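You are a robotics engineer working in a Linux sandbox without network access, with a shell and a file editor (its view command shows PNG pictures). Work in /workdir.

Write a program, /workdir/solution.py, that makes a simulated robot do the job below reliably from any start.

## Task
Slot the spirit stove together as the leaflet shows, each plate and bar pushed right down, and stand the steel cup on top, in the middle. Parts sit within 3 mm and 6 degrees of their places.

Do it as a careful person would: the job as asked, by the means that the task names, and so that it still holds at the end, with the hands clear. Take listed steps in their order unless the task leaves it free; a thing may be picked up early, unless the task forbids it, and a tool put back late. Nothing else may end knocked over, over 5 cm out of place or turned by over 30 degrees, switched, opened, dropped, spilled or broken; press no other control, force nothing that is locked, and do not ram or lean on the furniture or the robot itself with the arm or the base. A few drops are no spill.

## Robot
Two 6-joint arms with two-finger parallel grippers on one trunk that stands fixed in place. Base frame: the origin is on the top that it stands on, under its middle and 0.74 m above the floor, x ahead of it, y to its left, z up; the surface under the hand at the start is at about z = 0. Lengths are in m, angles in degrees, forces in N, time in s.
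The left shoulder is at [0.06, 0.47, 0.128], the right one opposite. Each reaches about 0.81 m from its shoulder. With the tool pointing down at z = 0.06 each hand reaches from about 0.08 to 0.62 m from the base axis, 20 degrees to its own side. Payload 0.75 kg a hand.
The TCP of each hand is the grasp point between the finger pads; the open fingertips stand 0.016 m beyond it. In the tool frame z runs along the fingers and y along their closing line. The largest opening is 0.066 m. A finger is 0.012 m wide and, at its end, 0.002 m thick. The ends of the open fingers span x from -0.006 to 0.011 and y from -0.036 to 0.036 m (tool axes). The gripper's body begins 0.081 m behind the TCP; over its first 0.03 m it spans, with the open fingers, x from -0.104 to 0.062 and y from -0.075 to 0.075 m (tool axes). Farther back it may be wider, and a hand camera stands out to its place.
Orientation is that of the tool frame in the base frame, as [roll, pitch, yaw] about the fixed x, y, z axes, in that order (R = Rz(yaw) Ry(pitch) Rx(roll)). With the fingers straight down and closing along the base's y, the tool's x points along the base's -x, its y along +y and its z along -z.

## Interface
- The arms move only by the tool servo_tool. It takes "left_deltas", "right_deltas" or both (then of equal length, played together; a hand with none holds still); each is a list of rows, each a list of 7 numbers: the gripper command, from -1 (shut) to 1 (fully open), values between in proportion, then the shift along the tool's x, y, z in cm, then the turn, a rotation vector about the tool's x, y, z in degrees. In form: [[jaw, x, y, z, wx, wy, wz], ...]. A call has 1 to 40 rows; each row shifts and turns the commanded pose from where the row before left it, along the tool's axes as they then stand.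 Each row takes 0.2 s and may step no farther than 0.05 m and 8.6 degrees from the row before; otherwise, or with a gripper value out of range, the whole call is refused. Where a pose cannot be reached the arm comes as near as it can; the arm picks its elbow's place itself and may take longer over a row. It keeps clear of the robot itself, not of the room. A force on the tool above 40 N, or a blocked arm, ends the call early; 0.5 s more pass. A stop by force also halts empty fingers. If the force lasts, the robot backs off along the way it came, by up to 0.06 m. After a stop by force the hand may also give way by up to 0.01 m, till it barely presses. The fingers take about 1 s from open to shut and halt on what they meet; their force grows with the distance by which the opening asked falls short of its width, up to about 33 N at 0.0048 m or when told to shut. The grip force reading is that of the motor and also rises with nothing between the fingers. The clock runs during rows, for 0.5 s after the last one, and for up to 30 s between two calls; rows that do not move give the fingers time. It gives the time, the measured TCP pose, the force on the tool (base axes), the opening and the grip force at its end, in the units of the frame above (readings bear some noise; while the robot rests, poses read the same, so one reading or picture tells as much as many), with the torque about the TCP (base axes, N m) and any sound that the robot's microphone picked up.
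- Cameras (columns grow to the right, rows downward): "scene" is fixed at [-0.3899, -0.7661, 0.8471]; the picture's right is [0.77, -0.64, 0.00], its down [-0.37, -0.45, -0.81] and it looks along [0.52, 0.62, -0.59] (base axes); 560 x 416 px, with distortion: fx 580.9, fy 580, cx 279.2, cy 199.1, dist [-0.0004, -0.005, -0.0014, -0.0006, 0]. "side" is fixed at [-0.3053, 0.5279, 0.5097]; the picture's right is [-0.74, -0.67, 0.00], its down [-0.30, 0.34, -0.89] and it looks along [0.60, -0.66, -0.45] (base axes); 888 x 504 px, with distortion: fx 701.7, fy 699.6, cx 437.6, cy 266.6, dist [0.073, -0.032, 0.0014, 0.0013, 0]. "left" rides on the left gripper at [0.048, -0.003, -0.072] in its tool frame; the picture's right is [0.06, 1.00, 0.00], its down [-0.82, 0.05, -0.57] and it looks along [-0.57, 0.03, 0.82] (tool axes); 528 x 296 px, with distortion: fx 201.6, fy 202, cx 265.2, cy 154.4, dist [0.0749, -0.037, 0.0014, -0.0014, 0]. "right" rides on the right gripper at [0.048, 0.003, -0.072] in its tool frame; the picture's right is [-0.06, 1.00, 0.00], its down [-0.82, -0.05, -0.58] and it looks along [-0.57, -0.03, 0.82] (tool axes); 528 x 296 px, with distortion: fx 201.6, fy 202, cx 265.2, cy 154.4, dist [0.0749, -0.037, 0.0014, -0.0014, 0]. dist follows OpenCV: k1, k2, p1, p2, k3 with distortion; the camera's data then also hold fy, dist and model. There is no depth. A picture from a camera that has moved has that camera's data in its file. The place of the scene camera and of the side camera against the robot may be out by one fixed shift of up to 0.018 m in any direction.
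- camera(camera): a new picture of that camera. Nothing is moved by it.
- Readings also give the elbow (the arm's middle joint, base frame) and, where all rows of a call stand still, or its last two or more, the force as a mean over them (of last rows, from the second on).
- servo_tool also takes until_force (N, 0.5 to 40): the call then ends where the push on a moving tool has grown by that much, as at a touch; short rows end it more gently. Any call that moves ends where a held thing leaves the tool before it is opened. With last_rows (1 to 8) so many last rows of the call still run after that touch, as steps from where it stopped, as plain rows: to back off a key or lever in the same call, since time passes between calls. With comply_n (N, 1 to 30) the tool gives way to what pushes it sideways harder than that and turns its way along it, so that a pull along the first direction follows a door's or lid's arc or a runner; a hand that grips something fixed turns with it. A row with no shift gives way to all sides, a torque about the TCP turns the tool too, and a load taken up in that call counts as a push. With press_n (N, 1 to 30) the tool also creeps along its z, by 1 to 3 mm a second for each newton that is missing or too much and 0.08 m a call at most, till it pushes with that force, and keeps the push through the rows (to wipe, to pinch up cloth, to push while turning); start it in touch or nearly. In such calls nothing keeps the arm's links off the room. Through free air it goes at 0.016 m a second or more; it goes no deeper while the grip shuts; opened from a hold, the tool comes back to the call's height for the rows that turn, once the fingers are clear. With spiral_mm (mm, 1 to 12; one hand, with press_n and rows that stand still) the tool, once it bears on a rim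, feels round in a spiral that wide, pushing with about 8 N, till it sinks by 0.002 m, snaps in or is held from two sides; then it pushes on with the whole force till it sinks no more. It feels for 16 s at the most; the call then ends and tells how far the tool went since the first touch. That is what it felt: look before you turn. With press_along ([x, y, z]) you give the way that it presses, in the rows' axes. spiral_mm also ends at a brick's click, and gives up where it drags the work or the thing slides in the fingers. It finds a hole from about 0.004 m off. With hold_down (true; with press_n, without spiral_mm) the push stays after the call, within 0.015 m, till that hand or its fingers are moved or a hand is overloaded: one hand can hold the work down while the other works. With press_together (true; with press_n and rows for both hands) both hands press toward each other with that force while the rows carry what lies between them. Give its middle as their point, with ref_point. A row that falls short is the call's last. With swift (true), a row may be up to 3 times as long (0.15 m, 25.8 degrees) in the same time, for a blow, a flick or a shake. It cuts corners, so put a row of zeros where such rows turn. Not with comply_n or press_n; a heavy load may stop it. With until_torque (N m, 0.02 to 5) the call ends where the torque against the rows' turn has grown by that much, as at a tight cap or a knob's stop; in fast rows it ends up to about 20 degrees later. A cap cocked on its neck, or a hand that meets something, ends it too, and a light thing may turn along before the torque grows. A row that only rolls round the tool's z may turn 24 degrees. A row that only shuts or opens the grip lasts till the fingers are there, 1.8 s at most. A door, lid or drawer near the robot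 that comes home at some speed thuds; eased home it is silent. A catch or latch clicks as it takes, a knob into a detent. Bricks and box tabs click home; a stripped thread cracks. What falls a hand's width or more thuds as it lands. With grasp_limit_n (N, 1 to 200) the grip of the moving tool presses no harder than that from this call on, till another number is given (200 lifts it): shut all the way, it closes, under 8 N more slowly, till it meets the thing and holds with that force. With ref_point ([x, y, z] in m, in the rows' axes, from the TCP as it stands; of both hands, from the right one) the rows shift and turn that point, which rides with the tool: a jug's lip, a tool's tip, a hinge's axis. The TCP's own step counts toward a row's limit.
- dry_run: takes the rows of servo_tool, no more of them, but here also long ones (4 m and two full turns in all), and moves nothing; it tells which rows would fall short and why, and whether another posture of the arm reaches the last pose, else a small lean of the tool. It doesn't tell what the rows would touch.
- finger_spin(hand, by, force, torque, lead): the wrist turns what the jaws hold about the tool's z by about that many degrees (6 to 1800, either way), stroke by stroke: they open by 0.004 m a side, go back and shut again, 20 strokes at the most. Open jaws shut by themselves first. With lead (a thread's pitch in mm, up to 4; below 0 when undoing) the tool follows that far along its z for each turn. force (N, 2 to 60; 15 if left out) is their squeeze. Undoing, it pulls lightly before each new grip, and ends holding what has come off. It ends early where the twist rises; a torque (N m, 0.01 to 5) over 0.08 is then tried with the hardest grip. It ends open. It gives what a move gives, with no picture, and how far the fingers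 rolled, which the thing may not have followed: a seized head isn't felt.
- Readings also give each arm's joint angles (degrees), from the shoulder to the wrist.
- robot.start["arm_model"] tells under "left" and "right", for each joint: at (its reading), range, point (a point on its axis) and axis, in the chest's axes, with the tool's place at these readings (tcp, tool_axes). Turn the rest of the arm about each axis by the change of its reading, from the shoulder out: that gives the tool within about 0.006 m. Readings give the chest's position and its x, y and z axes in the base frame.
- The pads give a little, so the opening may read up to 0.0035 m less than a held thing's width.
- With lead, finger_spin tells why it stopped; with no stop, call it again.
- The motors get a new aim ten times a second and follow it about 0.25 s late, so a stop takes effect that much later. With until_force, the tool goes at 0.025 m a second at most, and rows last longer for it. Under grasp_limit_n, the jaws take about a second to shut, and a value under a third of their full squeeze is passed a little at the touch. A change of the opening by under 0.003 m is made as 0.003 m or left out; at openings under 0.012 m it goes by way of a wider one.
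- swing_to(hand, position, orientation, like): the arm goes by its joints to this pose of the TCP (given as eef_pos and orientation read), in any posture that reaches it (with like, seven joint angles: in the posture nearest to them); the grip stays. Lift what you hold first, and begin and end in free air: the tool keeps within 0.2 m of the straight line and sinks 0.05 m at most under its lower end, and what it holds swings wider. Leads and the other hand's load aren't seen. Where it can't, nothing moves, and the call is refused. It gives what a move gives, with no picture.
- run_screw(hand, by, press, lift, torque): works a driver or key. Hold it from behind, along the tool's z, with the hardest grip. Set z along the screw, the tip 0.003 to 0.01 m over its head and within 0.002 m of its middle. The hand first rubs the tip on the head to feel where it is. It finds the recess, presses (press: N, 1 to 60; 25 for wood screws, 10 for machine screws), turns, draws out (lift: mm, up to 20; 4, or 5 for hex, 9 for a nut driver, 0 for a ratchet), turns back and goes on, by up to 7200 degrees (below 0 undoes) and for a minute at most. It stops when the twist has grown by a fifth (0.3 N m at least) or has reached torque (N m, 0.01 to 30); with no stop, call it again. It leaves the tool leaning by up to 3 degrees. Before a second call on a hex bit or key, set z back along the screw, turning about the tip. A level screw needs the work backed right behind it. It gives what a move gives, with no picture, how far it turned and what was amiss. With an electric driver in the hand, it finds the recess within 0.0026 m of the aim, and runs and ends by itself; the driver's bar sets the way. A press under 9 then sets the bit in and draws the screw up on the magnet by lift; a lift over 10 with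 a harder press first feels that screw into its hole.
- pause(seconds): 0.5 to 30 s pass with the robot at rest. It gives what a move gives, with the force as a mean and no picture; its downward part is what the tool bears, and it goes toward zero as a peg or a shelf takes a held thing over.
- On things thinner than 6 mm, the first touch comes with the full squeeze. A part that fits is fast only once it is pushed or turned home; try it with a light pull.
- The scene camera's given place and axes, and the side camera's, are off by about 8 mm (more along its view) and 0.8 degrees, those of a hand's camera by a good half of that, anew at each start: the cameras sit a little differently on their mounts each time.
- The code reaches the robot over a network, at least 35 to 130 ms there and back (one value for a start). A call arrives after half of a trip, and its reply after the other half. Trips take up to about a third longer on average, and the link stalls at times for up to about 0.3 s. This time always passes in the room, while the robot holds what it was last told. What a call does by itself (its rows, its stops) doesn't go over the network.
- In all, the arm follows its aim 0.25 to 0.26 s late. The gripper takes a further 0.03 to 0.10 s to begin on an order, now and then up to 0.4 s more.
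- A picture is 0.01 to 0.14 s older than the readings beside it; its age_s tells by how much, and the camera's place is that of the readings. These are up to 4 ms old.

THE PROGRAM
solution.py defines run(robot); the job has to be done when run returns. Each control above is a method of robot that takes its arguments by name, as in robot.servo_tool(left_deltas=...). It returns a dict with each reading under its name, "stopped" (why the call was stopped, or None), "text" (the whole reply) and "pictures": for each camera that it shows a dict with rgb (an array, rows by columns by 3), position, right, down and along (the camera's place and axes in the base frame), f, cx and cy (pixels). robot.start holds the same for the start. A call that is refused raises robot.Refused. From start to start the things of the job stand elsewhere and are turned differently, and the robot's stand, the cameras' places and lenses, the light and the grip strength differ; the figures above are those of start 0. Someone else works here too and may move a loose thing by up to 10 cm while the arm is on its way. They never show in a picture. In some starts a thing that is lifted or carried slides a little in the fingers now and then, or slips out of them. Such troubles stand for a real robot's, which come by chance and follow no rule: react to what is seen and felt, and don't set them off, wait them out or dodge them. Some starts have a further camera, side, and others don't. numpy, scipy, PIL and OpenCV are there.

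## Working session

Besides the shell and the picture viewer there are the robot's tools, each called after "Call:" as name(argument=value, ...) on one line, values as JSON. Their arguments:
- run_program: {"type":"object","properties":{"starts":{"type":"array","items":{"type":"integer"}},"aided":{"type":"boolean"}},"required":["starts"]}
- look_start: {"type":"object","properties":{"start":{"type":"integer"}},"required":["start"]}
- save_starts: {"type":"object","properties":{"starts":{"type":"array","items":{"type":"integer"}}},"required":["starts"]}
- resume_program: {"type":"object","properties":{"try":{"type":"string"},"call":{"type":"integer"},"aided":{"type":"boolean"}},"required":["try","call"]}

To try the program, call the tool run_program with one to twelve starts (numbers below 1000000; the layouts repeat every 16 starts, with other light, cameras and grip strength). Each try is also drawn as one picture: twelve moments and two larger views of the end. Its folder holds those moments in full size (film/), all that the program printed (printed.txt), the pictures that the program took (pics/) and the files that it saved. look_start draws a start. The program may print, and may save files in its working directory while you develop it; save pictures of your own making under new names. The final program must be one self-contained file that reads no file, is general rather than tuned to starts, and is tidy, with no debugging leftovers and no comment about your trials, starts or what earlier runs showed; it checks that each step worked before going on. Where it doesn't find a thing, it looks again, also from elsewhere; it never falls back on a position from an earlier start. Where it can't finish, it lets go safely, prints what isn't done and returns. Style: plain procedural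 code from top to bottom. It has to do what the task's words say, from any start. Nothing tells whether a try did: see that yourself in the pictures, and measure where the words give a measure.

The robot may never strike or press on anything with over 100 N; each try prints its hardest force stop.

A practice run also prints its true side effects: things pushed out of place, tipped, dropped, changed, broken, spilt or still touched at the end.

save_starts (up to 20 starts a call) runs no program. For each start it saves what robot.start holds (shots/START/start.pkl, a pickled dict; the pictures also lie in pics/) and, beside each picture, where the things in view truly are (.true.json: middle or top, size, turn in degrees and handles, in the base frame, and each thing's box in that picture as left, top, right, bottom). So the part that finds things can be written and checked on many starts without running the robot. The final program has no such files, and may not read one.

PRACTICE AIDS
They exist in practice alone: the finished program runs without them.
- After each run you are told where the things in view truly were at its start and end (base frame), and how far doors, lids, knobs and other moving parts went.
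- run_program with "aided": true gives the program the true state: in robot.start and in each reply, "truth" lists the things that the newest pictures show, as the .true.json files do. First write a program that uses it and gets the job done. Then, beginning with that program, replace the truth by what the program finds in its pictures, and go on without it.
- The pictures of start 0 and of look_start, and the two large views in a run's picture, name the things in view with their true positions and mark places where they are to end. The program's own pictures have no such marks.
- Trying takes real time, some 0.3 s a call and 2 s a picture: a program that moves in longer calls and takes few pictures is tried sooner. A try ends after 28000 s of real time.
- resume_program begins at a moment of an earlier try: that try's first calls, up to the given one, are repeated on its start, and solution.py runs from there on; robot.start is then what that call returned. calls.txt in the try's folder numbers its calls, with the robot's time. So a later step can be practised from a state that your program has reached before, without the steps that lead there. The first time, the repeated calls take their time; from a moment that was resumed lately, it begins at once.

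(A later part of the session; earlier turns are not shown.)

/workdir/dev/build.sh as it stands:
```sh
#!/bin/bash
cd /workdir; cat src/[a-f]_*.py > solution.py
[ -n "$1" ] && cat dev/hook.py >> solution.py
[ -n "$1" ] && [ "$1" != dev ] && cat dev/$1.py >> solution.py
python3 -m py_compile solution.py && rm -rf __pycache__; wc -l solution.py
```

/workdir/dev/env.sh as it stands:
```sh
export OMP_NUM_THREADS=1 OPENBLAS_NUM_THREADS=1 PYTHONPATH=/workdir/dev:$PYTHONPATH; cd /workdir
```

```bash
cd /workdir; cat src/f_job.py
```

```text
# ---------------------------------------------------------------- looking round

GRIPPED = spread(np.array([0.4, 1, 0.3]), np.array([1, 0.3, 1]))
SLID = spread(np.array([0.3, 4, 0.2]), np.array([2.5, 0.15, 2.5]))
SEATED = spread(0.8, 0.7)
STANDING = spread(0.2, np.array([1.5, 1.5, 0.3]))


def free_hands():
    return [hand for hand in HANDS if not load_of(hand)]


def overview(sideways):
    """Photographs the table from above with the hands that are free."""
    shots = []
    for hand in free_hands():
        park(OTHER[hand])
        ARMS[hand]['opening'] = 66
        for x, tilt in ((160, -6), (215, -3), (275, 0), (340, 6)):
            y = sideways if hand == 'left' else 80 - sideways
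            q = readings_for(hand, pose(x, y, 300, pitch=(180 - tilt) * DEG))
            if in_range(q):
                travel(hand, q)
                shots.append(look(hand))
    return shots


def find(names, shots):
    """Looks for these things in the pictures, and takes more from other places while any is not found."""
    for sideways in (330, 130, 230, None):
        names = [name for name in names if not detect(shots, name)]
        if not names:
            return
        if sideways:
            shots += overview(sideways)
    raise Setback('cannot find the ' + ', '.join(names))


def check_place(shot, name):
    """Measures a thing that stands on the table. It is a setback if it is not there any more."""
    if not measure(shot, name, PUSHED):
        detect([shot], name)
        STATE['missing'].append(name)
        raise Setback(f'the {name} is not where it was')


def settle(shots, cov, mounts):
    """Goes over the pictures afresh, from the first uncertainty, so that early guesses leave no trace."""
    fits = []
    for shot in shots:
        age_belief(shot['joints'])
        fits.append([best_fit(shot, name, spread(0.5, 3)) for name in LOOSE])
    for _ in range(2):
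        errors = np.concatenate([ARMS[hand]['error'] for hand in HANDS])
        STATE['cov'] = cov.copy()
        for hand in HANDS:
            THINGS[hand + ' camera']['pose'] = mounts[hand]
        for name in LOOSE:
            assign(name, None, pose(*where(name)[:2, 3], yaw=yaw_of(where(name))), ON_TABLE)
        for shot, some in zip(shots, fits):
            age_belief(shot['joints'])
            for fit in some:
                if fit['share'] > ENOUGH:
                    absorb(fit, min(fit['share'] / 0.65, 1) ** 4 / (1 + (fit['surprise'] / 25) ** 2))
        shift_belief(-STATE['cov'][:, :24] @ np.linalg.pinv(cov[:24, :24]) @ errors)


def first_look(shots):
    """Takes the first pictures, and finds the fingers in them."""
    shots[:] = overview(230)
    for hand in HANDS:
        own = [shot for shot in shots if shot['hand'] == hand]
        ARMS[hand]['lens'] = own[0]
        if not find_fingers(own):
            raise Setback(f'the {hand} camera does not show the fingers')
    return True


def survey(shots, cov, mounts):
    """Finds the things, and learns the arms' errors from pictures of them from several sides."""
    find(LOOSE, shots)
    for hand, views in (('right', (('pan', 55), ('pan', 35), ('second rack', 60), ('cup', 70))),
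                        ('left', (('pan', 55), ('pan', 35), ('first rack', 60)))):
        park(OTHER[hand])
        for name, steepness in views:
            shots.append(look(go_and_watch([hand], name, steepness)))
            if not measure(shots[-1], name, PUSHED * 2):
                detect(shots[-1:], name)
    for _ in range(2):
        settle(shots, cov, mounts)
    STATE['handle'] = sum(map(handle_votes, shots))
    return True


# ---------------------------------------------------------------- taking and passing

def in_jaws(name, cov):
    """The covariance of a held thing's pose for that much play at the fingertips. Only flat faces sit surely."""
    unsure = ARMS[holder_of(name)]['grip']['span'] > 3
    return about(inv(THINGS[name]['pose']) @ pose(*PINCH), cov) + unsure * spread(1.5, 1)


def close_in(hand, goal, way, distances):
    """Brings the open gripper to a pose along a direction, stopping at these distances to correct."""
    pushes = []
    for distance, slant, short in zip((*distances, 0, 0, 0, 0), (0.6, 1.2, 1.8, 3, 3, 3, 3), (0, 0, 0, 2, 2, 3, 4)):
        bring(hand, pose(*-way * distance) @ goal, PINCH, slant)
        pushes.append(ARMS[hand]['push'])
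        if pushes[-1] > max(pushes[0], 5) + 14:
            raise Setback(f'the {hand} fingers met something')
        miss = moved(goal - where(hand + ' gripper'), PINCH)
        if distance == 0 and miss @ way < short and norm(miss) < 4.5:
            return
    raise Setback(f'the {hand} fingers did not get to their place')


def feel_down(hand, way):
    """Sinks the fingertips a little farther, until they bear on what a flat part lies on."""
    before = min(ARMS[hand]['push'], 7)
    for _ in range(3):
        if ARMS[hand]['push'] < before + 4:
            nudge(hand, PINCH, way * 1.7)


def grasp(hand, name, grip):
    """Shuts the jaws on a thing, which they bring into their middle plane; higher up if they catch the rack's rails."""
    arm, pinch = ARMS[hand], pose(*PINCH)
    arm.update(grip=grip, setbacks=0)
    set_jaws(hand, 0)
    if 9 < arm['width'] < 16 and grip['span'] == 3 and not grip['skew'] and not holder_of(name):
        set_jaws(hand, grip['opening'])
        steer(hand, raised(where(hand + ' gripper'), 4))
        set_jaws(hand, 0)
    width = arm['width']
    if not holds(hand) or width > grip['span'] + 2.5 + abs(grip['skew']) / 3:
        set_jaws(hand, grip['opening'])
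        if not holder_of(name):
            note_astray(name, middle_of(name))
        raise Setback(f'the jaws shut to {width:.0f} mm on the {name}')
    slip = twist_of(inv(where(hand + ' gripper') @ pinch) @ where(name) @ grip['open'] @ pinch)
    assign(name, hand + ' gripper', pinch @ displaced(slip * (0, 1, 0, 1, 0, 1)) @ inv(grip['shut'] @ pinch), 0)
    loosen(name, in_jaws(name, GRIPPED))
    THINGS[name]['astray'] = False


def take(hand, name, grip):
    """Lifts a thing from the table, its rack or the pan."""
    thing = THINGS[name]
    base = thing['on']
    planned = best_taking(hand, name, grip, obstacles(name, where(name)))[1]
    reframe(name, inv(where(name)) @ planned)
    handle, way = handle_direction(), way_in(name, planned @ grip['open'])
    corners = moved(planned, thing['shape']['edges'][:, 0])
    above = min(((moved(planned @ grip['open'], PINCH) - corners) @ way).max(), 22)
    ARMS[hand]['opening'] = 66
    travel(hand, readings_for(hand, pose(*-way * 50) @ planned @ grip['open'] @ pose(z=-25)))
    for height in (above + 22, None):
        shot = look(hand)
        if base or not thing['astray']:
            check_place(shot, base or name)
        if thing['astray']:
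            measure(shot, name, SHIFTED / 4)
        elif name == 'cup' and not base:
            STATE['handle'] += handle_votes(shot)
        if norm((where(name) - planned)[:3, 3]) > 20 or np.cos(handle_direction() - handle) < 0.9:
            raise Setback(f'the {name} has been moved')
        if height:
            ARMS[hand]['opening'] = grip['opening']
            steer(hand, pose(*-way * height) @ where(name) @ grip['open'])
    close_in(hand, where(name) @ grip['open'], way, (above + 12, above + 4, above / 2))
    if grip['span'] > 3 and not is_round(name):
        feel_down(hand, way)
    thing['taken at'] = middle_of(name)
    grasp(hand, name, grip)
    if base:
        loosen(base, PUSHED)
    draw_off(hand, rise_for(name, base))


def pass_over(giver, name, grip):
    """The other hand takes the plate in mid-air."""
    taker = OTHER[giver]
    travel(giver, meeting_place(giver, name, grip))
    loosen(name, in_jaws(name, SLID))
    for steepness in (25, 45):
        if not measure(look(go_and_watch([taker], name, steepness)), name, in_jaws(name, SLID)):
            raise Setback(f'the {name} is not seen in the {giver} hand')
    ARMS[taker]['opening'] = grip['opening']
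    goal = where(name) @ grip['open']
    travel(taker, readings_for(taker, goal @ pose(z=-70)))
    close_in(taker, goal, goal[:3, 2], (45, 28, 12))
    THINGS[name]['taken at'] = middle_of(name)
    grasp(taker, name, grip)
    set_jaws(giver, ARMS[giver]['grip']['opening'])
    draw_off(giver, 55, -where(giver + ' gripper')[:3, 2])


# ---------------------------------------------------------------- setting down

def gripper_for(name, T):
    return T @ inv(THINGS[name]['pose'])


def offset(name, goal):
    """How far the thing's corners are from a pose at the most, sideways and upward."""
    x, y, z = THINGS[name]['shape']['size'] * ((0.7, 0.7, 1) if is_round(name) else 1)
    miss = moved(where(name) - goal, grid((-x, x), (-y, y), (0, z)))
    return norm(miss[:, :2], axis=1).max(), miss[:, 2].max()


def watch(hand, name, base, slack):
    """Measures a thing and what it goes onto in one picture. False if the thing is not seen."""
    shot = look(hand)
    if base:
        check_place(shot, base)
    return measure(shot, name, slack)


def watch_closely(hand, name, base, slack):
    """Watches with the other hand and with the hand's own camera, which has only round things well in view
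    and from which the cup hides the stove."""
    seen = watch(OTHER[hand], name, base, slack)
    shot = look(hand)
    if base and name != 'cup':
        measure(shot, base, PUSHED)
    return (is_round(name) and measure(shot, name, slack)) or seen


def lower_until_pressed(hand, name, seat, gain):
    """Lowers the held thing toward its seat, keeping it in line, until it bears firmly, and eases off again."""
    arm, foot, free, ahead = ARMS[hand], THINGS[name]['pose'][:3, 3], [4], 0
    force, floor = (5, 0.4) if is_round(name) else (12, -4)
    while ahead < 30:
        miss, push = (where(name) - seat)[:3, 3], arm['push'] - np.median(free[-3:])
        if push > force or miss[2] < floor:
            break
        step = 8 if ENTRY[name] > 70 and ahead < 2 and 16 < miss[2] % 38 < 32 else 3
        if is_round(name):
            step = min(miss[2] + 1, 3)
        back = gain * (push < 4)
        turn = twist_of(seat @ inv(where(name)))[:3]
        nudge(hand, foot, np.r_[(miss + arm['lag'])[:2] * -back, -step], turn * back / 2, 4)
        gone = miss[2] - (where(name) - seat)[2, 3]
        ahead = ahead + step - gone if gone < 0.4 * step else 0
        if gone > 0.6 * step:
            free.append(np.clip(arm['push'], 2, 12))
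    nudge(hand, foot, (0, 0, max(arm['push'] - np.median(free[-3:]), 0) / 2.2))


def push_home(hand, name, base, place):
    """Pushes the held thing right down, and once more if it is not quite there."""
    for gain, tolerance in ((0.75, 2.8), (0, 4.5)):
        lower_until_pressed(hand, name, where(base) @ place, gain)
        watch_closely(hand, name, base, in_jaws(name, SLID))
        aside, above = offset(name, where(base) @ place)
        if aside > 6 or above > 12:
            break
        if above < tolerance:
            return
    raise Setback(f'the {name} does not go down')


def set_down(hand, name, base, place):
    """Puts the held thing into a place on the base (None: the table), pushes it home and lets go."""
    entry = ENTRY[name] if base == 'pan' else 9 if base else 0
    seat = where(base) @ place
    cost, seat = best_setting(hand, name, seat, present_grip(hand), entry + 35, obstacles(name, seat))
    if cost == np.inf:
        raise Setback(f'the {hand} hand cannot set the {name} down')
    place = THINGS[name]['seat'] = inv(where(base)) @ seat
    travel(hand, readings_for(hand, gripper_for(name, raised(seat, entry + 48))))
    steer(hand, gripper_for(name, raised(seat, entry + 30)))
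    loosen(name, in_jaws(name, SLID) / 2)
    go_and_watch([OTHER[hand]], name, below=14 + entry / 2)
    for height, slant in ((20, 0.7), (13, 1.5), (7, 2.5)):
        if not watch_closely(hand, name, base, in_jaws(name, SLID)):
            raise Setback(f'the {name} is not seen over its place')
        if norm((where(base) @ place - seat)[:3, 3]) > 20:
            raise Setback(f'the {base} has been moved')
        goal = gripper_for(name, raised(where(base) @ place, entry + height))
        bring(hand, goal, THINGS[name]['pose'][:3, 3], slant + is_round(name))
    push_home(hand, name, base, place)
    assign(name, base, place, STANDING if name == 'cup' or not base else SEATED)
    set_jaws(hand, ARMS[hand]['grip']['opening'])
    draw_off(hand, 60)
    if name == 'cup' and not base:
        STATE['handle'] = sum(handle_votes(look(camera)) for camera in HANDS)
    if not watch_closely(hand, name, base, SHIFTED):
        STATE['missing'].append(name)
        raise Setback(f'the {name} is not seen in its place')


def in_place(name, tolerance):
    """Whether a part is within so many mm, and twice as many degrees, of its seat."""
    offs = [twist_of(inv(seat) @ THINGS[name]['pose']) for seat in alike(name, THINGS[name]['seat'])]
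    axes = 2 if is_round(name) else 3
    return any(norm(off[3:]) < tolerance and norm(off[:axes]) < 2 * tolerance * DEG for off in offs)


# ---------------------------------------------------------------- setbacks

def draw_clear(hand):
    """Draws a hand up, or else back, until it and its load are free of the things and of the other hand."""
    balls, boxes, start = present_balls(hand), surroundings(), where(hand + ' gripper')
    ways = [UP] if load_of(hand) else [UP, -start[:3, 2]]
    for length, way in [(length, way) for length in (0, 25, 50, 75, 100) for way in ways]:
        there = balls + np.r_[way * length, 0]
        if gap_to_boxes(there, boxes) > 14 and (load_of(hand) or gap_between(there, present_balls(OTHER[hand])) > 8):
            break
    else:
        length, way = 50, UP
    if length and in_range(readings_for(hand, pose(*way * length) @ start)):
        draw_off(hand, length, way)


def note_astray(name, near):
    """Notes that a part lies somewhere near a point, in any way, and has to be looked for."""
    assign(name, None, pose(*near[:2]), 0)
    THINGS[name]['astray'] = True
    STATE['missing'].append(name)


def find_astray(name):
    """Looks for a part from several sides and ever closer, until two searches agree, and measures how it lies."""
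    near, shots = middle_of(name), []
    note_astray(name, near)
    for steepness, distance in ((70, 340), (55, 300), (60, 230), (45, 190), (65, 190), (40, 230)):
        shots.append(look(go_and_watch(free_hands(), name, steepness, distance)))
        before = middle_of(name)
        for base in BASES:
            measure(shots[-1], base, PUSHED)
        score = search(shots, name, near) if len(shots) > 1 else 0
        if len(shots) > 3 and score > 0.16 and norm(middle_of(name) - before) < 12:
            break
    else:
        note_astray(name, near)
        return False
    if is_round(name):
        turn_to_fit(shots[-3:], name)
    if name == 'flame ring' and where(name)[2, 2] < 0:
        reframe(name, pose(z=16, pitch=np.pi))
    if is_round(name) and where(name)[2, 2] > 0.985 and where(name)[2, 3] < 4:
        assign(name, None, pose(*middle_of(name)[:2]), STANDING + PUSHED)
        THINGS[name]['astray'] = False
    for shot in shots[::-1]:
        measure(shot, name, SHIFTED / 4 if THINGS[name]['astray'] else PUSHED)
    on_pan = inv(where('pan')) @ where(name)
    if on_pan[2, 2] > 0.9 and np.abs(on_pan[:2, 3]).max() < 65:
        assign(name, 'pan', on_pan, SEATED)
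    if name == 'cup':
        STATE['handle'] = sum(map(handle_votes, shots))
    return True


def scan(name):
    """Searches the whole table for a part that has gone far, and notes where it seems to be."""
    shots, finds = overview(280), []
    _, left, right = STATE['extent']
    for spot in grid((170, 290, 410), np.linspace(-right, left, 6), 0):
        own = [shot for shot in shots if (shot['hand'] == 'left') == (spot[1] > 40)]
        score, at = search(own or shots, name, spot), middle_of(name)
        finds.append((score - max(at[1] - left, -right - at[1], 0) / 300, at))
    note_astray(name, max(finds, key=RATING)[1])


def look_again(name):
    """Looks for a thing round its last place, as it should stand and as it may lie, then over the whole table."""
    if name in LOOSE and not THINGS[name]['on'] and not THINGS[name]['astray']:
        shots = []
        for steepness in (70, 55, 70):
            shots.append(look(go_and_watch(free_hands(), name, steepness, 320)))
            if measure(shots[-1], name, PUSHED) or detect(shots, name):
                return
    if name in BASES:
        find([name], [])
    elif not find_astray(name):
        scan(name)
        if not find_astray(name):
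            raise Setback(f'the {name} is lost')


def recover():
    """After a setback: frees the hands, draws them clear and finds what has gone astray."""
    note(STATE['robot'].pause(seconds=0.5))
    for hand in HANDS:
        if load_of(hand) and not holds(hand):
            name = load_of(hand)[0]
            note_astray(name, 0.7 * middle_of(name) + 0.3 * THINGS[name]['taken at'])
    for hand in free_hands():
        if ARMS[hand]['opening'] == 0:
            set_jaws(hand, min(ARMS[hand]['width'] + 23, 66))
    for hand in sorted(HANDS, key=lambda hand: hand not in free_hands()):
        draw_clear(hand)
    while STATE['missing']:
        name = STATE['missing'][-1]
        look_again(name)
        STATE['missing'] = [other for other in STATE['missing'] if other != name]


def keep_trying(tries, step, *details):
    """Repeats a step until it reports that it is done. Each round starts from what is known then."""
    STATE['setbacks'] = 0
    for _ in range(tries):
        try:
            if STATE['upset'] or STATE['missing']:
                recover()
                STATE['upset'] = False
            if step(*details):
                return True
        except Setback as setback:
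            print('Setback:', setback)
            STATE['upset'] = True
            for record in (STATE, *ARMS.values()):
                record['setbacks'] += 1
    return False


def put_aside(hand):
    """Frees a hand. A plate goes back into its rack if that works. Otherwise the thing is lowered onto the table
    by touch, as upright as the grip allows, and has to be looked for."""
    name, grip = load_of(hand)[0], present_grip(hand)
    ARMS[hand]['setbacks'] = 0
    if 'home' in THINGS[name]:
        set_down(hand, name, *THINGS[name].pop('home'))
        return
    tipped = tipped_down(grip['shut'][:3, 2], 50)
    corners = moved(tipped, THINGS[name]['shape']['edges'][:, 0])
    tipped[:3, 3] = -np.r_[corners[:, :2].mean(0), corners[:, 2].min()]
    seat = free_spot(hand, name, dict(grip, shut=tipped @ grip['shut'])) @ tipped
    travel(hand, readings_for(hand, gripper_for(name, raised(seat, 50))))
    steer(hand, gripper_for(name, raised(seat, 25)))
    lower_until_pressed(hand, name, seat, 0)
    note_astray(name, middle_of(name))
    set_jaws(hand, grip['opening'])
    draw_off(hand, 70)


def leave_off():
    """Puts down what is still held, and takes the hands away."""
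    for hand in HANDS:
        if load_of(hand):
            put_aside(hand)
    for hand in HANDS:
        park(hand)
    return True


# ---------------------------------------------------------------- the job

def advance(name, place):
    """Does the next step toward having a part in its place on the pan. True once it is seen to be there."""
    thing, holder = THINGS[name], holder_of(name)
    thing.setdefault('seat', place)
    if thing['on'] == 'pan':
        tolerance = 1.5 if name == 'cup' else 2.3
        for steepness in (30, 50):
            if not in_place(name, tolerance - 0.5):
                watch(go_and_watch(HANDS, name, steepness), name, 'pan', SHIFTED)
        if in_place(name, tolerance):
            return True
    if holder and ARMS[holder]['setbacks'] > 2:
        put_aside(holder)
        return False
    cost, chain = plan(name, where('pan') @ place)
    if cost == np.inf:
        if thing['astray']:
            STATE['missing'].append(name)
        raise Setback(f'no arm reaches the {name} and its place')
    if not holder:
        take(chain[0][0], name, chain[0][1])
    elif len(chain) == 1:
        set_down(holder, name, 'pan', place)
    elif not is_round(name):
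        pass_over(holder, name, chain[1][1])
    elif chain[0][1]['shut'][2, 2] < -np.cos(65 * DEG):
        set_down(holder, name, None, free_spot(holder, name, chain[0][1]))
    else:
        put_aside(holder)
    return False


def share_seats(names, places):
    """Shares the like places on the pan among the parts, as suits the arms."""
    def cost(order):
        return sum(min(plan(name, where('pan') @ place)[0], 99) for name, place in zip(names, order))
    return zip(names, min(places, places[::-1], key=cost) if len(places) > 1 else places)


def run(robot):
    steps = [(['burner'], [pose(z=6)]),
             (['flame ring'], [pose(z=36)]),
             (['first side plate', 'second side plate'], [pose(0, y, 6) for y in (-60, 60)]),
             (['vent plate', 'door plate'], [pose(x, 0, 6, 90 * DEG) for x in (-50, 50)]),
             (['long bar'], [pose(z=68, yaw=90 * DEG)]),
             (['short bar'], [pose(z=68)]),
             (['cup'], [pose(z=94)])]
    undone = [name for names, _ in steps for name in names]
    set_up(robot)
    shots = []
    going = keep_trying(3, first_look, shots)
    mounts = {hand: THINGS[hand + ' camera']['pose'] for hand in HANDS}
    going = going and keep_trying(2, survey, shots, STATE['cov'].copy(), mounts)
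    for names, places in steps:
        for name, place in share_seats(names, places) if going else ():
            going = going and keep_trying(18, advance, name, place)
            if going:
                undone.remove(name)
    STATE['missing'] = []
    if not keep_trying(4, leave_off):
        print('The hands could not be freed and taken away.')
    print('Not done: ' + ', '.join(undone) if undone else 'The stove is put together and the cup stands on it.')
```

```bash
cd /workdir; . dev/env.sh; dev/build.sh; grep -n "open(\|pickle\|import os\|truth\|hook\|TODO\|debug" solution.py; grep -n "print(" solution.py; tail -3 solution.py; md5sum solution.py; cp solution.py dev/final_031.py
```

```text
1916 solution.py
1816:            print('Setback:', setback)
1915:        print('The hands could not be freed and taken away.')
1916:    print('Not done: ' + ', '.join(undone) if undone else 'The stove is put together and the cup stands on it.')
    if not keep_trying(4, leave_off):
        print('The hands could not be freed and taken away.')
    print('Not done: ' + ', '.join(undone) if undone else 'The stove is put together and the cup stands on it.')
1938492acb35a81e3c69aea857e74c59  solution.py
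```

Call:
run_program(starts=[59,60,61,62,63,64,65,66,67,68,69,70])

```text
start 59: the program ran to its end; ended at 794 s after 626 calls; force stops 0; side effects: none; picture: runs/031_start59/film.png
truly, at the start (base frame, m): stove pan middle [0.268, 0.005, 0.011], turned -131.0 degrees; side plate middle [0.315, 0.213, 0.05], turned 5.0 degrees; side plate middle [0.326, -0.305, 0.05], turned -8.0 degrees; door plate middle [0.333, -0.255, 0.05], turned -8.0 degrees; vent plate middle [0.311, 0.262, 0.05], turned 5.0 degrees; long pot bar middle [0.319, 0.163, 0.025], turned 5.0 degrees; short pot bar middle [0.34, -0.206, 0.025], turned -8.0 degrees; spirit burner middle [0.47, 0.137, 0.019], turned -112.0 degrees; flame ring middle [0.484, -0.024, 0.008], turned 65.0 degrees; steel cup middle [0.469, -0.218, 0.035], turned 109.0 degrees; plate rest middle [0.333, -0.255, 0.011], turned -98.0 degrees; plate rest middle [0.315, 0.213, 0.011], turned -85.0 degrees; stove leaflet middle [0.649, -0.011, 0.133], turned -93.0 degrees; penlight cell middle [0.265, -0.48, 0.012], turned -90.0 degrees; green flashlight middle [0.38, -0.535, 0.073], turned -81.0 degrees; penlight cell middle [0.265, -0.52, 0.012], turned -90.0 degrees
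truly, at the end (base frame, m): stove pan middle [0.268, 0.005, 0.011], turned -131.0 degrees; side plate middle [0.308, 0.05, 0.044], turned -41.0 degrees; side plate middle [0.23, -0.041, 0.044], turned 139.0 degrees; door plate middle [0.307, -0.028, 0.044], turned 49.0 degrees; vent plate middle [0.231, 0.038, 0.044], turned -131.0 degrees; long pot bar middle [0.27, 0.005, 0.081], turned -131.0 degrees; short pot bar middle [0.27, 0.005, 0.081], turned 139.0 degrees; spirit burner middle [0.269, 0.005, 0.025], turned -6.0 degrees; flame ring middle [0.27, 0.006, 0.044], turned 110.0 degrees; steel cup middle [0.26, 0.014, 0.129], turned 134.0 degrees; green flashlight middle [0.38, -0.535, 0.073], turned -81.0 degrees; penlight cell middle [0.265, -0.48, 0.012], turned -90.0 degrees; penlight cell middle [0.265, -0.52, 0.012], turned -90.0 degrees; d cell middle [0.265, -0.569, 0.022], turned -90.0 degrees; battery rest middle [0.265, -0.56, 0.004], turned -90.0 degrees; yellow flashlight middle [0.39, -0.625, 0.098], turned -112.0 degrees
Setback: the flame ring has slipped from the right hand
The stove is put together and the cup stands on it.

start 60: the program ran to its end; ended at 852 s after 660 calls; force stops 0; side effects: none; picture: runs/031_start60/film.png
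truly, at the start (base frame, m): stove pan middle [0.22, 0.091, 0.011], turned 173.0 degrees; side plate middle [0.262, 0.271, 0.05], turned -14.0 degrees; side plate middle [0.312, -0.14, 0.05], turned 22.0 degrees; door plate middle [0.294, -0.094, 0.05], turned 22.0 degrees; vent plate middle [0.275, 0.319, 0.05], turned -14.0 degrees; long pot bar middle [0.25, 0.222, 0.025], turned -14.0 degrees; short pot bar middle [0.275, -0.047, 0.025], turned 22.0 degrees; spirit burner middle [0.464, 0.306, 0.019], turned 87.0 degrees; flame ring middle [0.432, 0.172, 0.008], turned -69.0 degrees; steel cup middle [0.444, 0.045, 0.035], turned -96.0 degrees; plate rest middle [0.294, -0.094, 0.011], turned -68.0 degrees; plate rest middle [0.262, 0.271, 0.011], turned -104.0 degrees; stove leaflet middle [0.646, 0.07, 0.133], turned -93.0 degrees; penlight cell middle [0.265, -0.38, 0.012], turned -90.0 degrees; green flashlight middle [0.38, -0.435, 0.073], turned -81.0 degrees; penlight cell middle [0.265, -0.42, 0.012], turned -90.0 degrees
truly, at the end (base frame, m): stove pan middle [0.147, 0.115, 0.011], turned 161.0 degrees; side plate middle [0.09, 0.135, 0.044], turned -108.0 degrees; side plate middle [0.204, 0.096, 0.044], turned 72.0 degrees; door plate middle [0.132, 0.068, 0.044], turned -19.0 degrees; vent plate middle [0.163, 0.163, 0.044], turned -19.0 degrees; long pot bar middle [0.148, 0.115, 0.081], turned -19.0 degrees; short pot bar middle [0.148, 0.115, 0.081], turned 72.0 degrees; spirit burner middle [0.147, 0.115, 0.025], turned 38.0 degrees; flame ring middle [0.148, 0.115, 0.044], turned -57.0 degrees; steel cup middle [0.152, 0.102, 0.129], turned -75.0 degrees; green flashlight middle [0.38, -0.435, 0.073], turned -81.0 degrees; d cell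 middle [0.265, -0.469, 0.022], turned -90.0 degrees; yellow flashlight middle [0.39, -0.525, 0.098], turned -112.0 degrees; penlight cell middle [0.265, -0.42, 0.012], turned -90.0 degrees; penlight cell middle [0.265, -0.38, 0.012], turned -90.0 degrees; d cell middle [0.265, -0.529, 0.022], turned -90.0 degrees
Setback: the second side plate has slipped from the right hand
Setback: the jaws shut to 0 mm on the second side plate
The stove is put together and the cup stands on it.

start 61: the program ran to its end; ended at 675 s after 564 calls; force stops 0; side effects: none; picture: runs/031_start61/film.png
truly, at the start (base frame, m): stove pan middle [0.177, 0.231, 0.011], turned -148.0 degrees; side plate middle [0.289, 0.437, 0.05], turned -2.0 degrees; side plate middle [0.237, -0.023, 0.05], turned 36.0 degrees; door plate middle [0.207, 0.017, 0.05], turned 36.0 degrees; vent plate middle [0.291, 0.487, 0.05], turned -2.0 degrees; long pot bar middle [0.288, 0.387, 0.025], turned -2.0 degrees; short pot bar middle [0.178, 0.057, 0.025], turned 36.0 degrees; spirit burner middle [0.407, 0.407, 0.019], turned 82.0 degrees; flame ring middle [0.365, 0.276, 0.008], turned -102.0 degrees; steel cup middle [0.388, 0.138, 0.035], turned -41.0 degrees; yellow flashlight middle [0.34, -0.375, 0.098], turned -112.0 degrees; flashlight leaflet middle [0.559, -0.575, 0.133], turned -90.0 degrees; green flashlight middle [0.33, -0.285, 0.073], turned -81.0 degrees; plate rest middle [0.289, 0.437, 0.011], turned -92.0 degrees; d cell middle [0.215, -0.379, 0.022], turned -90.0 degrees; d cell middle [0.215, -0.319, 0.022], turned -90.0 degrees
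truly, at the end (base frame, m): stove pan middle [0.177, 0.231, 0.011], turned -148.0 degrees; side plate middle [0.228, 0.263, 0.044], turned -58.0 degrees; side plate middle [0.127, 0.199, 0.044], turned 122.0 degrees; door plate middle [0.151, 0.274, 0.044], turned 32.0 degrees; vent plate middle [0.204, 0.189, 0.044], turned -148.0 degrees; long pot bar middle [0.177, 0.231, 0.081], turned -148.0 degrees; short pot bar middle [0.177, 0.232, 0.081], turned 122.0 degrees; spirit burner middle [0.177, 0.232, 0.025], turned 97.0 degrees; flame ring middle [0.179, 0.231, 0.044], turned -145.0 degrees; steel cup middle [0.183, 0.22, 0.129], turned -65.0 degrees; yellow flashlight middle [0.34, -0.375, 0.098], turned -112.0 degrees; d cell middle [0.215, -0.379, 0.022], turned -90.0 degrees; plate rest middle [0.289, 0.435, 0.011], turned -92.0 degrees; green flashlight middle [0.33, -0.285, 0.073], turned -81.0 degrees; d cell middle [0.215, -0.319, 0.022], turned -90.0 degrees; battery rest middle [0.215, -0.31, 0.004], turned -90.0 degrees
The stove is put together and the cup stands on it.

start 62: the program ran to its end; ended at 716 s after 580 calls; force stops 0; side effects: none; picture: runs/031_start62/film.png
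truly, at the start (base frame, m): stove pan middle [0.22, 0.101, 0.011], turned -59.0 degrees; side plate middle [0.171, 0.302, 0.05], turned -5.0 degrees; side plate middle [0.164, -0.197, 0.05], turned -12.0 degrees; door plate middle [0.174, -0.148, 0.05], turned -12.0 degrees; vent plate middle [0.176, 0.351, 0.05], turned -5.0 degrees; long pot bar middle [0.167, 0.252, 0.025], turned -5.0 degrees; short pot bar middle [0.185, -0.099, 0.025], turned -12.0 degrees; spirit burner middle [0.331, 0.385, 0.019], turned 84.0 degrees; flame ring middle [0.421, 0.085, 0.008], turned 94.0 degrees; steel cup middle [0.403, -0.079, 0.035], turned 31.0 degrees; plate rest middle [0.174, -0.148, 0.011], turned -102.0 degrees; plate rest middle [0.171, 0.302, 0.011], turned -95.0 degrees; stove leaflet middle [0.602, 0.151, 0.133], turned -90.0 degrees; penlight cell middle [0.215, -0.38, 0.012], turned -90.0 degrees; green flashlight middle [0.33, -0.435, 0.073], turned -81.0 degrees; penlight cell middle [0.215, -0.42, 0.012], turned -90.0 degrees
truly, at the end (base frame, m): stove pan middle [0.22, 0.101, 0.011], turned -59.0 degrees; side plate middle [0.19, 0.153, 0.044], turned -149.0 degrees; side plate middle [0.251, 0.051, 0.044], turned 31.0 degrees; door plate middle [0.178, 0.077, 0.044], turned 121.0 degrees; vent plate middle [0.263, 0.128, 0.044], turned -59.0 degrees; long pot bar middle [0.221, 0.102, 0.081], turned -59.0 degrees; short pot bar middle [0.22, 0.103, 0.081], turned 31.0 degrees; spirit burner middle [0.22, 0.102, 0.025], turned -59.0 degrees; flame ring middle [0.221, 0.102, 0.044], turned -176.0 degrees; steel cup middle [0.228, 0.115, 0.129], turned 59.0 degrees; green flashlight middle [0.33, -0.435, 0.073], turned -81.0 degrees; yellow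 flashlight middle [0.34, -0.525, 0.098], turned -112.0 degrees; d cell middle [0.215, -0.469, 0.022], turned -90.0 degrees; penlight cell middle [0.215, -0.42, 0.012], turned -90.0 degrees; d cell middle [0.215, -0.529, 0.022], turned -90.0 degrees; penlight cell middle [0.215, -0.38, 0.012], turned -90.0 degrees
The stove is put together and the cup stands on it.

start 63: the program ran to its end; ended at 800 s after 623 calls; force stops 0; side effects: none; picture: runs/031_start63/film.png
truly, at the start (base frame, m): stove pan middle [0.232, 0.173, 0.011], turned 88.0 degrees; side plate middle [0.281, 0.395, 0.05], turned 14.0 degrees; side plate middle [0.302, -0.159, 0.05], turned 15.0 degrees; door plate middle [0.29, -0.111, 0.05], turned 15.0 degrees; vent plate middle [0.269, 0.444, 0.05], turned 14.0 degrees; long pot bar middle [0.293, 0.346, 0.025], turned 14.0 degrees; short pot bar middle [0.277, -0.062, 0.025], turned 15.0 degrees; spirit burner middle [0.455, 0.38, 0.019], turned 112.0 degrees; flame ring middle [0.472, 0.242, 0.008], turned 18.0 degrees; steel cup middle [0.396, 0.073, 0.035], turned 87.0 degrees; plate rest middle [0.29, -0.111, 0.011], turned -75.0 degrees; plate rest middle [0.281, 0.395, 0.011], turned -76.0 degrees; stove leaflet middle [0.634, 0.065, 0.133], turned -88.0 degrees; penlight cell middle [0.265, -0.33, 0.012], turned -90.0 degrees; penlight cell middle [0.265, -0.37, 0.012], turned -90.0 degrees; green flashlight middle [0.38, -0.385, 0.073], turned -81.0 degrees
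truly, at the end (base frame, m): stove pan middle [0.232, 0.173, 0.011], turned 88.0 degrees; side plate middle [0.231, 0.113, 0.044], turned -2.0 degrees; side plate middle [0.236, 0.233, 0.044], turned 178.0 degrees; door plate middle [0.184, 0.175, 0.044], turned 88.0 degrees; vent plate middle [0.283, 0.171, 0.044], turned -92.0 degrees; long pot bar middle [0.233, 0.173, 0.081], turned -92.0 degrees; short pot bar middle [0.233, 0.173, 0.081], turned 178.0 degrees; spirit burner middle [0.233, 0.174, 0.025], turned -161.0 degrees; flame ring middle [0.233, 0.173, 0.044], turned -16.0 degrees; steel cup middle [0.234, 0.189, 0.129], turned 85.0 degrees; yellow flashlight middle [0.39, -0.475, 0.098], turned -112.0 degrees; green flashlight middle [0.38, -0.385, 0.073], turned -81.0 degrees; d cell middle [0.265, -0.419, 0.022], turned -90.0 degrees; d cell middle [0.265, -0.479, 0.022], turned -90.0 degrees; plate rest middle [0.28, 0.396, 0.011], turned -76.0 degrees; penlight cell middle [0.265, -0.37, 0.012], turned -90.0 degrees
Setback: the cup has slipped from the left hand
The stove is put together and the cup stands on it.

start 64: the program ran to its end; ended at 691 s after 578 calls; force stops 0; side effects: none; picture: runs/031_start64/film.png
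truly, at the start (base frame, m): stove pan middle [0.25, 0.016, 0.011], turned -109.0 degrees; side plate middle [0.193, 0.217, 0.05], turned -15.0 degrees; side plate middle [0.221, -0.285, 0.05], turned 6.0 degrees; door plate middle [0.215, -0.235, 0.05], turned 6.0 degrees; vent plate middle [0.206, 0.266, 0.05], turned -15.0 degrees; long pot bar middle [0.18, 0.169, 0.025], turned -15.0 degrees; short pot bar middle [0.21, -0.185, 0.025], turned 6.0 degrees; spirit burner middle [0.483, 0.207, 0.019], turned -16.0 degrees; flame ring middle [0.394, 0.064, 0.008], turned -155.0 degrees; steel cup middle [0.448, -0.224, 0.035], turned -120.0 degrees; plate rest middle [0.215, -0.235, 0.011], turned -84.0 degrees; plate rest middle [0.193, 0.217, 0.011], turned -105.0 degrees; stove leaflet middle [0.645, -0.074, 0.133], turned -84.0 degrees; penlight cell middle [0.265, -0.48, 0.012], turned -90.0 degrees; green flashlight middle [0.38, -0.535, 0.073], turned -81.0 degrees; penlight cell middle [0.265, -0.52, 0.012], turned -90.0 degrees
truly, at the end (base frame, m): stove pan middle [0.25, 0.016, 0.011], turned -109.0 degrees; side plate middle [0.271, 0.072, 0.044], turned -19.0 degrees; side plate middle [0.231, -0.041, 0.044], turned -19.0 degrees; door plate middle [0.299, -0.001, 0.044], turned 71.0 degrees; vent plate middle [0.204, 0.033, 0.044], turned -109.0 degrees; long pot bar middle [0.252, 0.016, 0.081], turned -109.0 degrees; short pot bar middle [0.252, 0.016, 0.081], turned -20.0 degrees; spirit burner middle [0.251, 0.016, 0.025], turned -4.0 degrees; flame ring middle [0.251, 0.016, 0.044], turned -172.0 degrees; steel cup middle [0.262, 0.007, 0.129], turned -38.0 degrees; green flashlight middle [0.38, -0.535, 0.073], turned -81.0 degrees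; penlight cell middle [0.265, -0.48, 0.012], turned -90.0 degrees; penlight cell middle [0.265, -0.52, 0.012], turned -90.0 degrees; d cell middle [0.265, -0.569, 0.022], turned -90.0 degrees; battery rest middle [0.265, -0.56, 0.004], turned -90.0 degrees; yellow flashlight middle [0.39, -0.625, 0.098], turned -112.0 degrees
The stove is put together and the cup stands on it.

start 65: the program ran to its end; ended at 750 s after 594 calls; force stops 0; side effects: none; picture: runs/031_start65/film.png
truly, at the start (base frame, m): stove pan middle [0.317, 0.141, 0.011], turned -99.0 degrees; side plate middle [0.243, 0.351, 0.05], turned 28.0 degrees; side plate middle [0.274, -0.146, 0.05], turned -13.0 degrees; door plate middle [0.285, -0.097, 0.05], turned -13.0 degrees; vent plate middle [0.22, 0.395, 0.05], turned 28.0 degrees; long pot bar middle [0.267, 0.307, 0.025], turned 28.0 degrees; short pot bar middle [0.296, -0.048, 0.025], turned -13.0 degrees; spirit burner middle [0.4, 0.342, 0.019], turned -72.0 degrees; flame ring middle [0.458, 0.12, 0.008], turned -33.0 degrees; steel cup middle [0.463, -0.011, 0.035], turned -4.0 degrees; plate rest middle [0.285, -0.097, 0.011], turned -103.0 degrees; plate rest middle [0.243, 0.351, 0.011], turned -62.0 degrees; stove leaflet middle [0.643, 0.119, 0.133], turned -92.0 degrees; penlight cell middle [0.265, -0.33, 0.012], turned -90.0 degrees; green flashlight middle [0.38, -0.385, 0.073], turned -81.0 degrees; penlight cell middle [0.265, -0.37, 0.012], turned -90.0 degrees
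truly, at the end (base frame, m): stove pan middle [0.317, 0.141, 0.011], turned -99.0 degrees; side plate middle [0.308, 0.082, 0.044], turned -9.0 degrees; side plate middle [0.327, 0.2, 0.044], turned 171.0 degrees; door plate middle [0.366, 0.133, 0.044], turned -99.0 degrees; vent plate middle [0.268, 0.149, 0.044], turned -99.0 degrees; long pot bar middle [0.317, 0.141, 0.081], turned -99.0 degrees; short pot bar middle [0.317, 0.14, 0.081], turned -10.0 degrees; spirit burner middle [0.317, 0.142, 0.025], turned -104.0 degrees; flame ring middle [0.317, 0.142, 0.044], turned -43.0 degrees; steel cup middle [0.331, 0.146, 0.129], turned 20.0 degrees; yellow flashlight middle [0.39, -0.475, 0.098], turned -112.0 degrees; green flashlight middle [0.38, -0.385, 0.073], turned -81.0 degrees; d cell middle [0.265, -0.419, 0.022], turned -90.0 degrees; d cell middle [0.265, -0.479, 0.022], turned -90.0 degrees; penlight cell middle [0.265, -0.37, 0.012], turned -90.0 degrees; battery rest middle [0.265, -0.41, 0.004], turned -90.0 degrees
The stove is put together and the cup stands on it.

start 66: the program ran to its end; ended at 722 s after 577 calls; force stops 0; side effects: none; picture: runs/031_start66/film.png
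truly, at the start (base frame, m): stove pan middle [0.229, 0.006, 0.011], turned 119.0 degrees; side plate middle [0.386, 0.224, 0.05], turned -5.0 degrees; side plate middle [0.307, -0.31, 0.05], turned 19.0 degrees; door plate middle [0.291, -0.263, 0.05], turned 19.0 degrees; vent plate middle [0.391, 0.274, 0.05], turned -5.0 degrees; long pot bar middle [0.382, 0.174, 0.025], turned -5.0 degrees; short pot bar middle [0.274, -0.216, 0.025], turned 19.0 degrees; spirit burner middle [0.176, 0.262, 0.019], turned -69.0 degrees; flame ring middle [0.376, 0.063, 0.008], turned 96.0 degrees; steel cup middle [0.415, -0.121, 0.035], turned -6.0 degrees; plate rest middle [0.386, 0.224, 0.011], turned -95.0 degrees; plate rest middle [0.291, -0.263, 0.011], turned -71.0 degrees; stove leaflet middle [0.634, 0.011, 0.133], turned -95.0 degrees; penlight cell middle [0.265, -0.48, 0.012], turned -90.0 degrees; green flashlight middle [0.38, -0.535, 0.073], turned -81.0 degrees; penlight cell middle [0.265, -0.52, 0.012], turned -90.0 degrees
truly, at the end (base frame, m): stove pan middle [0.229, 0.007, 0.011], turned 119.0 degrees; side plate middle [0.2, 0.059, 0.044], turned -151.0 degrees; side plate middle [0.258, -0.046, 0.044], turned 29.0 degrees; door plate middle [0.185, -0.017, 0.044], turned 119.0 degrees; vent plate middle [0.273, 0.031, 0.044], turned -61.0 degrees; long pot bar middle [0.229, 0.007, 0.081], turned -61.0 degrees; short pot bar middle [0.229, 0.007, 0.081], turned 29.0 degrees; spirit burner middle [0.229, 0.006, 0.025], turned -70.0 degrees; flame ring middle [0.229, 0.006, 0.044], turned 79.0 degrees; steel cup middle [0.242, 0.011, 0.129], turned 23.0 degrees; green flashlight middle [0.38, -0.535, 0.073], turned -81.0 degrees; penlight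 cell middle [0.265, -0.48, 0.012], turned -90.0 degrees; penlight cell middle [0.265, -0.52, 0.012], turned -90.0 degrees; d cell middle [0.265, -0.569, 0.022], turned -90.0 degrees; battery rest middle [0.265, -0.56, 0.004], turned -90.0 degrees; yellow flashlight middle [0.39, -0.625, 0.098], turned -112.0 degrees
The stove is put together and the cup stands on it.

start 67: the program ran to its end; ended at 744 s after 595 calls; force stops 0; side effects: none; picture: runs/031_start67/film.png
truly, at the start (base frame, m): stove pan middle [0.192, 0.216, 0.011], turned 84.0 degrees; side plate middle [0.269, 0.438, 0.05], turned 7.0 degrees; side plate middle [0.259, -0.022, 0.05], turned 30.0 degrees; door plate middle [0.234, 0.022, 0.05], turned 30.0 degrees; vent plate middle [0.263, 0.487, 0.05], turned 7.0 degrees; long pot bar middle [0.275, 0.388, 0.025], turned 7.0 degrees; short pot bar middle [0.21, 0.065, 0.025], turned 30.0 degrees; spirit burner middle [0.352, 0.311, 0.019], turned 84.0 degrees; flame ring middle [0.337, 0.214, 0.008], turned -117.0 degrees; steel cup middle [0.4, 0.111, 0.035], turned -162.0 degrees; yellow flashlight middle [0.34, -0.425, 0.098], turned -112.0 degrees; green flashlight middle [0.33, -0.335, 0.073], turned -81.0 degrees; plate rest middle [0.269, 0.438, 0.011], turned -83.0 degrees; flashlight leaflet middle [0.559, -0.625, 0.133], turned -90.0 degrees; d cell middle [0.215, -0.429, 0.022], turned -90.0 degrees; battery rest middle [0.215, -0.36, 0.004], turned -90.0 degrees
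truly, at the end (base frame, m): stove pan middle [0.192, 0.216, 0.011], turned 84.0 degrees; side plate middle [0.186, 0.156, 0.044], turned -6.0 degrees; side plate middle [0.199, 0.276, 0.044], turned -6.0 degrees; door plate middle [0.242, 0.21, 0.044], turned 84.0 degrees; vent plate middle [0.142, 0.221, 0.044], turned -96.0 degrees; long pot bar middle [0.193, 0.215, 0.081], turned -96.0 degrees; short pot bar middle [0.193, 0.215, 0.081], turned 174.0 degrees; spirit burner middle [0.192, 0.216, 0.025], turned 47.0 degrees; flame ring middle [0.192, 0.216, 0.044], turned -144.0 degrees; steel cup middle [0.185, 0.204, 0.129], turned -122.0 degrees; yellow flashlight middle [0.34, -0.425, 0.098], turned -112.0 degrees; green flashlight middle [0.33, -0.335, 0.073], turned -81.0 degrees; d cell middle [0.215, -0.429, 0.022], turned -90.0 degrees; plate rest middle [0.269, 0.438, 0.011], turned -83.0 degrees; d cell middle [0.215, -0.369, 0.022], turned -90.0 degrees; battery rest middle [0.215, -0.36, 0.004], turned -90.0 degrees
Setback: the flame ring has slipped from the left hand
The stove is put together and the cup stands on it.

start 68: the program ran to its end; ended at 702 s after 578 calls; force stops 0; side effects: none; picture: runs/031_start68/film.png
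truly, at the start (base frame, m): stove pan middle [0.234, 0.063, 0.011], turned 85.0 degrees; side plate middle [0.174, 0.314, 0.05], turned 6.0 degrees; side plate middle [0.21, -0.174, 0.05], turned -5.0 degrees; door plate middle [0.213, -0.124, 0.05], turned -5.0 degrees; vent plate middle [0.169, 0.363, 0.05], turned 6.0 degrees; long pot bar middle [0.179, 0.264, 0.025], turned 6.0 degrees; short pot bar middle [0.217, -0.074, 0.025], turned -5.0 degrees; spirit burner middle [0.351, 0.395, 0.019], turned -177.0 degrees; flame ring middle [0.37, 0.216, 0.008], turned 143.0 degrees; steel cup middle [0.404, 0.024, 0.035], turned -80.0 degrees; plate rest middle [0.213, -0.124, 0.011], turned -95.0 degrees; stove leaflet middle [0.584, 0.088, 0.133], turned -90.0 degrees; plate rest middle [0.174, 0.314, 0.011], turned -84.0 degrees; penlight cell middle [0.215, -0.38, 0.012], turned -90.0 degrees; green flashlight middle [0.33, -0.435, 0.073], turned -81.0 degrees
truly, at the end (base frame, m): stove pan middle [0.234, 0.063, 0.011], turned 85.0 degrees; side plate middle [0.24, 0.123, 0.044], turned -5.0 degrees; side plate middle [0.23, 0.003, 0.044], turned -5.0 degrees; door plate middle [0.186, 0.066, 0.044], turned 85.0 degrees; vent plate middle [0.285, 0.059, 0.044], turned -95.0 degrees; long pot bar middle [0.236, 0.062, 0.081], turned -95.0 degrees; short pot bar middle [0.236, 0.062, 0.081], turned 176.0 degrees; spirit burner middle [0.235, 0.063, 0.025], turned 133.0 degrees; flame ring middle [0.235, 0.063, 0.044], turned 125.0 degrees; steel cup middle [0.225, 0.053, 0.129], turned -140.0 degrees; green flashlight middle [0.33, -0.435, 0.073], turned -81.0 degrees; yellow flashlight middle [0.34, -0.525, 0.098], turned -112.0 degrees; d cell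 middle [0.215, -0.469, 0.022], turned -90.0 degrees; penlight cell middle [0.215, -0.42, 0.012], turned -90.0 degrees; d cell middle [0.215, -0.529, 0.022], turned -90.0 degrees; penlight cell middle [0.215, -0.38, 0.012], turned -90.0 degrees
The stove is put together and the cup stands on it.

start 69: the program ran to its end; ended at 728 s after 580 calls; force stops 0; side effects: none; picture: runs/031_start69/film.png
truly, at the start (base frame, m): stove pan middle [0.202, 0.011, 0.011], turned -83.0 degrees; side plate middle [0.239, 0.225, 0.05], turned 9.0 degrees; side plate middle [0.28, -0.262, 0.05], turned 1.0 degrees; door plate middle [0.279, -0.212, 0.05], turned 1.0 degrees; vent plate middle [0.231, 0.275, 0.05], turned 9.0 degrees; long pot bar middle [0.247, 0.176, 0.025], turned 9.0 degrees; short pot bar middle [0.278, -0.162, 0.025], turned 1.0 degrees; spirit burner middle [0.451, 0.179, 0.019], turned 166.0 degrees; flame ring middle [0.368, 0.072, 0.008], turned -159.0 degrees; steel cup middle [0.424, -0.179, 0.035], turned 65.0 degrees; plate rest middle [0.279, -0.212, 0.011], turned -89.0 degrees; plate rest middle [0.239, 0.225, 0.011], turned -81.0 degrees; stove leaflet middle [0.656, 0.093, 0.133], turned -90.0 degrees; penlight cell middle [0.265, -0.48, 0.012], turned -90.0 degrees; green flashlight middle [0.38, -0.535, 0.073], turned -81.0 degrees; penlight cell middle [0.265, -0.52, 0.012], turned -90.0 degrees
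truly, at the end (base frame, m): stove pan middle [0.165, -0.049, 0.011], turned -69.0 degrees; side plate middle [0.145, 0.007, 0.044], turned -159.0 degrees; side plate middle [0.188, -0.105, 0.044], turned 21.0 degrees; door plate middle [0.119, -0.067, 0.044], turned 111.0 degrees; vent plate middle [0.213, -0.031, 0.044], turned -69.0 degrees; long pot bar middle [0.167, -0.049, 0.081], turned -69.0 degrees; short pot bar middle [0.166, -0.049, 0.081], turned 21.0 degrees; spirit burner middle [0.166, -0.049, 0.025], turned -96.0 degrees; flame ring middle [0.165, -0.049, 0.044], turned 175.0 degrees; steel cup middle [0.162, -0.035, 0.129], turned 105.0 degrees; green flashlight middle [0.38, -0.535, 0.073], turned -81.0 degrees; penlight cell middle [0.265, -0.48, 0.012], turned -90.0 degrees; penlight cell middle [0.265, -0.52, 0.012], turned -90.0 degrees; d cell middle [0.265, -0.569, 0.022], turned -90.0 degrees; battery rest middle [0.265, -0.56, 0.004], turned -90.0 degrees; yellow flashlight middle [0.39, -0.625, 0.098], turned -112.0 degrees
The stove is put together and the cup stands on it.

start 70: the program ran to its end; ended at 743 s after 576 calls; force stops 0; side effects: none; picture: runs/031_start70/film.png
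truly, at the start (base frame, m): stove pan middle [0.171, 0.201, 0.011], turned 149.0 degrees; side plate middle [0.325, 0.421, 0.05], turned -22.0 degrees; side plate middle [0.258, -0.075, 0.05], turned 4.0 degrees; door plate middle [0.255, -0.025, 0.05], turned 4.0 degrees; vent plate middle [0.344, 0.467, 0.05], turned -22.0 degrees; long pot bar middle [0.306, 0.375, 0.025], turned -22.0 degrees; short pot bar middle [0.252, 0.025, 0.025], turned 4.0 degrees; spirit burner middle [0.382, 0.276, 0.019], turned -21.0 degrees; flame ring middle [0.384, -0.114, 0.008], turned 4.0 degrees; steel cup middle [0.383, 0.074, 0.035], turned -76.0 degrees; plate rest middle [0.255, -0.025, 0.011], turned -86.0 degrees; plate rest middle [0.325, 0.421, 0.011], turned -112.0 degrees; penlight cell middle [0.215, -0.28, 0.012], turned -90.0 degrees; stove leaflet middle [0.592, 0.211, 0.133], turned -88.0 degrees; green flashlight middle [0.33, -0.335, 0.073], turned -81.0 degrees; penlight cell middle [0.215, -0.32, 0.012], turned -90.0 degrees
truly, at the end (base frame, m): stove pan middle [0.171, 0.201, 0.011], turned 149.0 degrees; side plate middle [0.12, 0.232, 0.044], turned -121.0 degrees; side plate middle [0.222, 0.17, 0.044], turned 59.0 degrees; door plate middle [0.197, 0.244, 0.044], turned -31.0 degrees; vent plate middle [0.146, 0.158, 0.044], turned -31.0 degrees; long pot bar middle [0.171, 0.201, 0.081], turned -31.0 degrees; short pot bar middle [0.171, 0.201, 0.081], turned -121.0 degrees; spirit burner middle [0.171, 0.201, 0.025], turned -55.0 degrees; flame ring middle [0.17, 0.201, 0.044], turned -23.0 degrees; steel cup middle [0.171, 0.187, 0.129], turned -93.0 degrees; yellow flashlight middle [0.34, -0.425, 0.098], turned -112.0 degrees; green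 flashlight middle [0.33, -0.335, 0.073], turned -81.0 degrees; d cell middle [0.215, -0.429, 0.022], turned -90.0 degrees; d cell middle [0.215, -0.369, 0.022], turned -90.0 degrees; plate rest middle [0.325, 0.421, 0.011], turned -112.0 degrees; battery rest middle [0.215, -0.36, 0.004], turned -90.0 degrees
The stove is put together and the cup stands on it.
```

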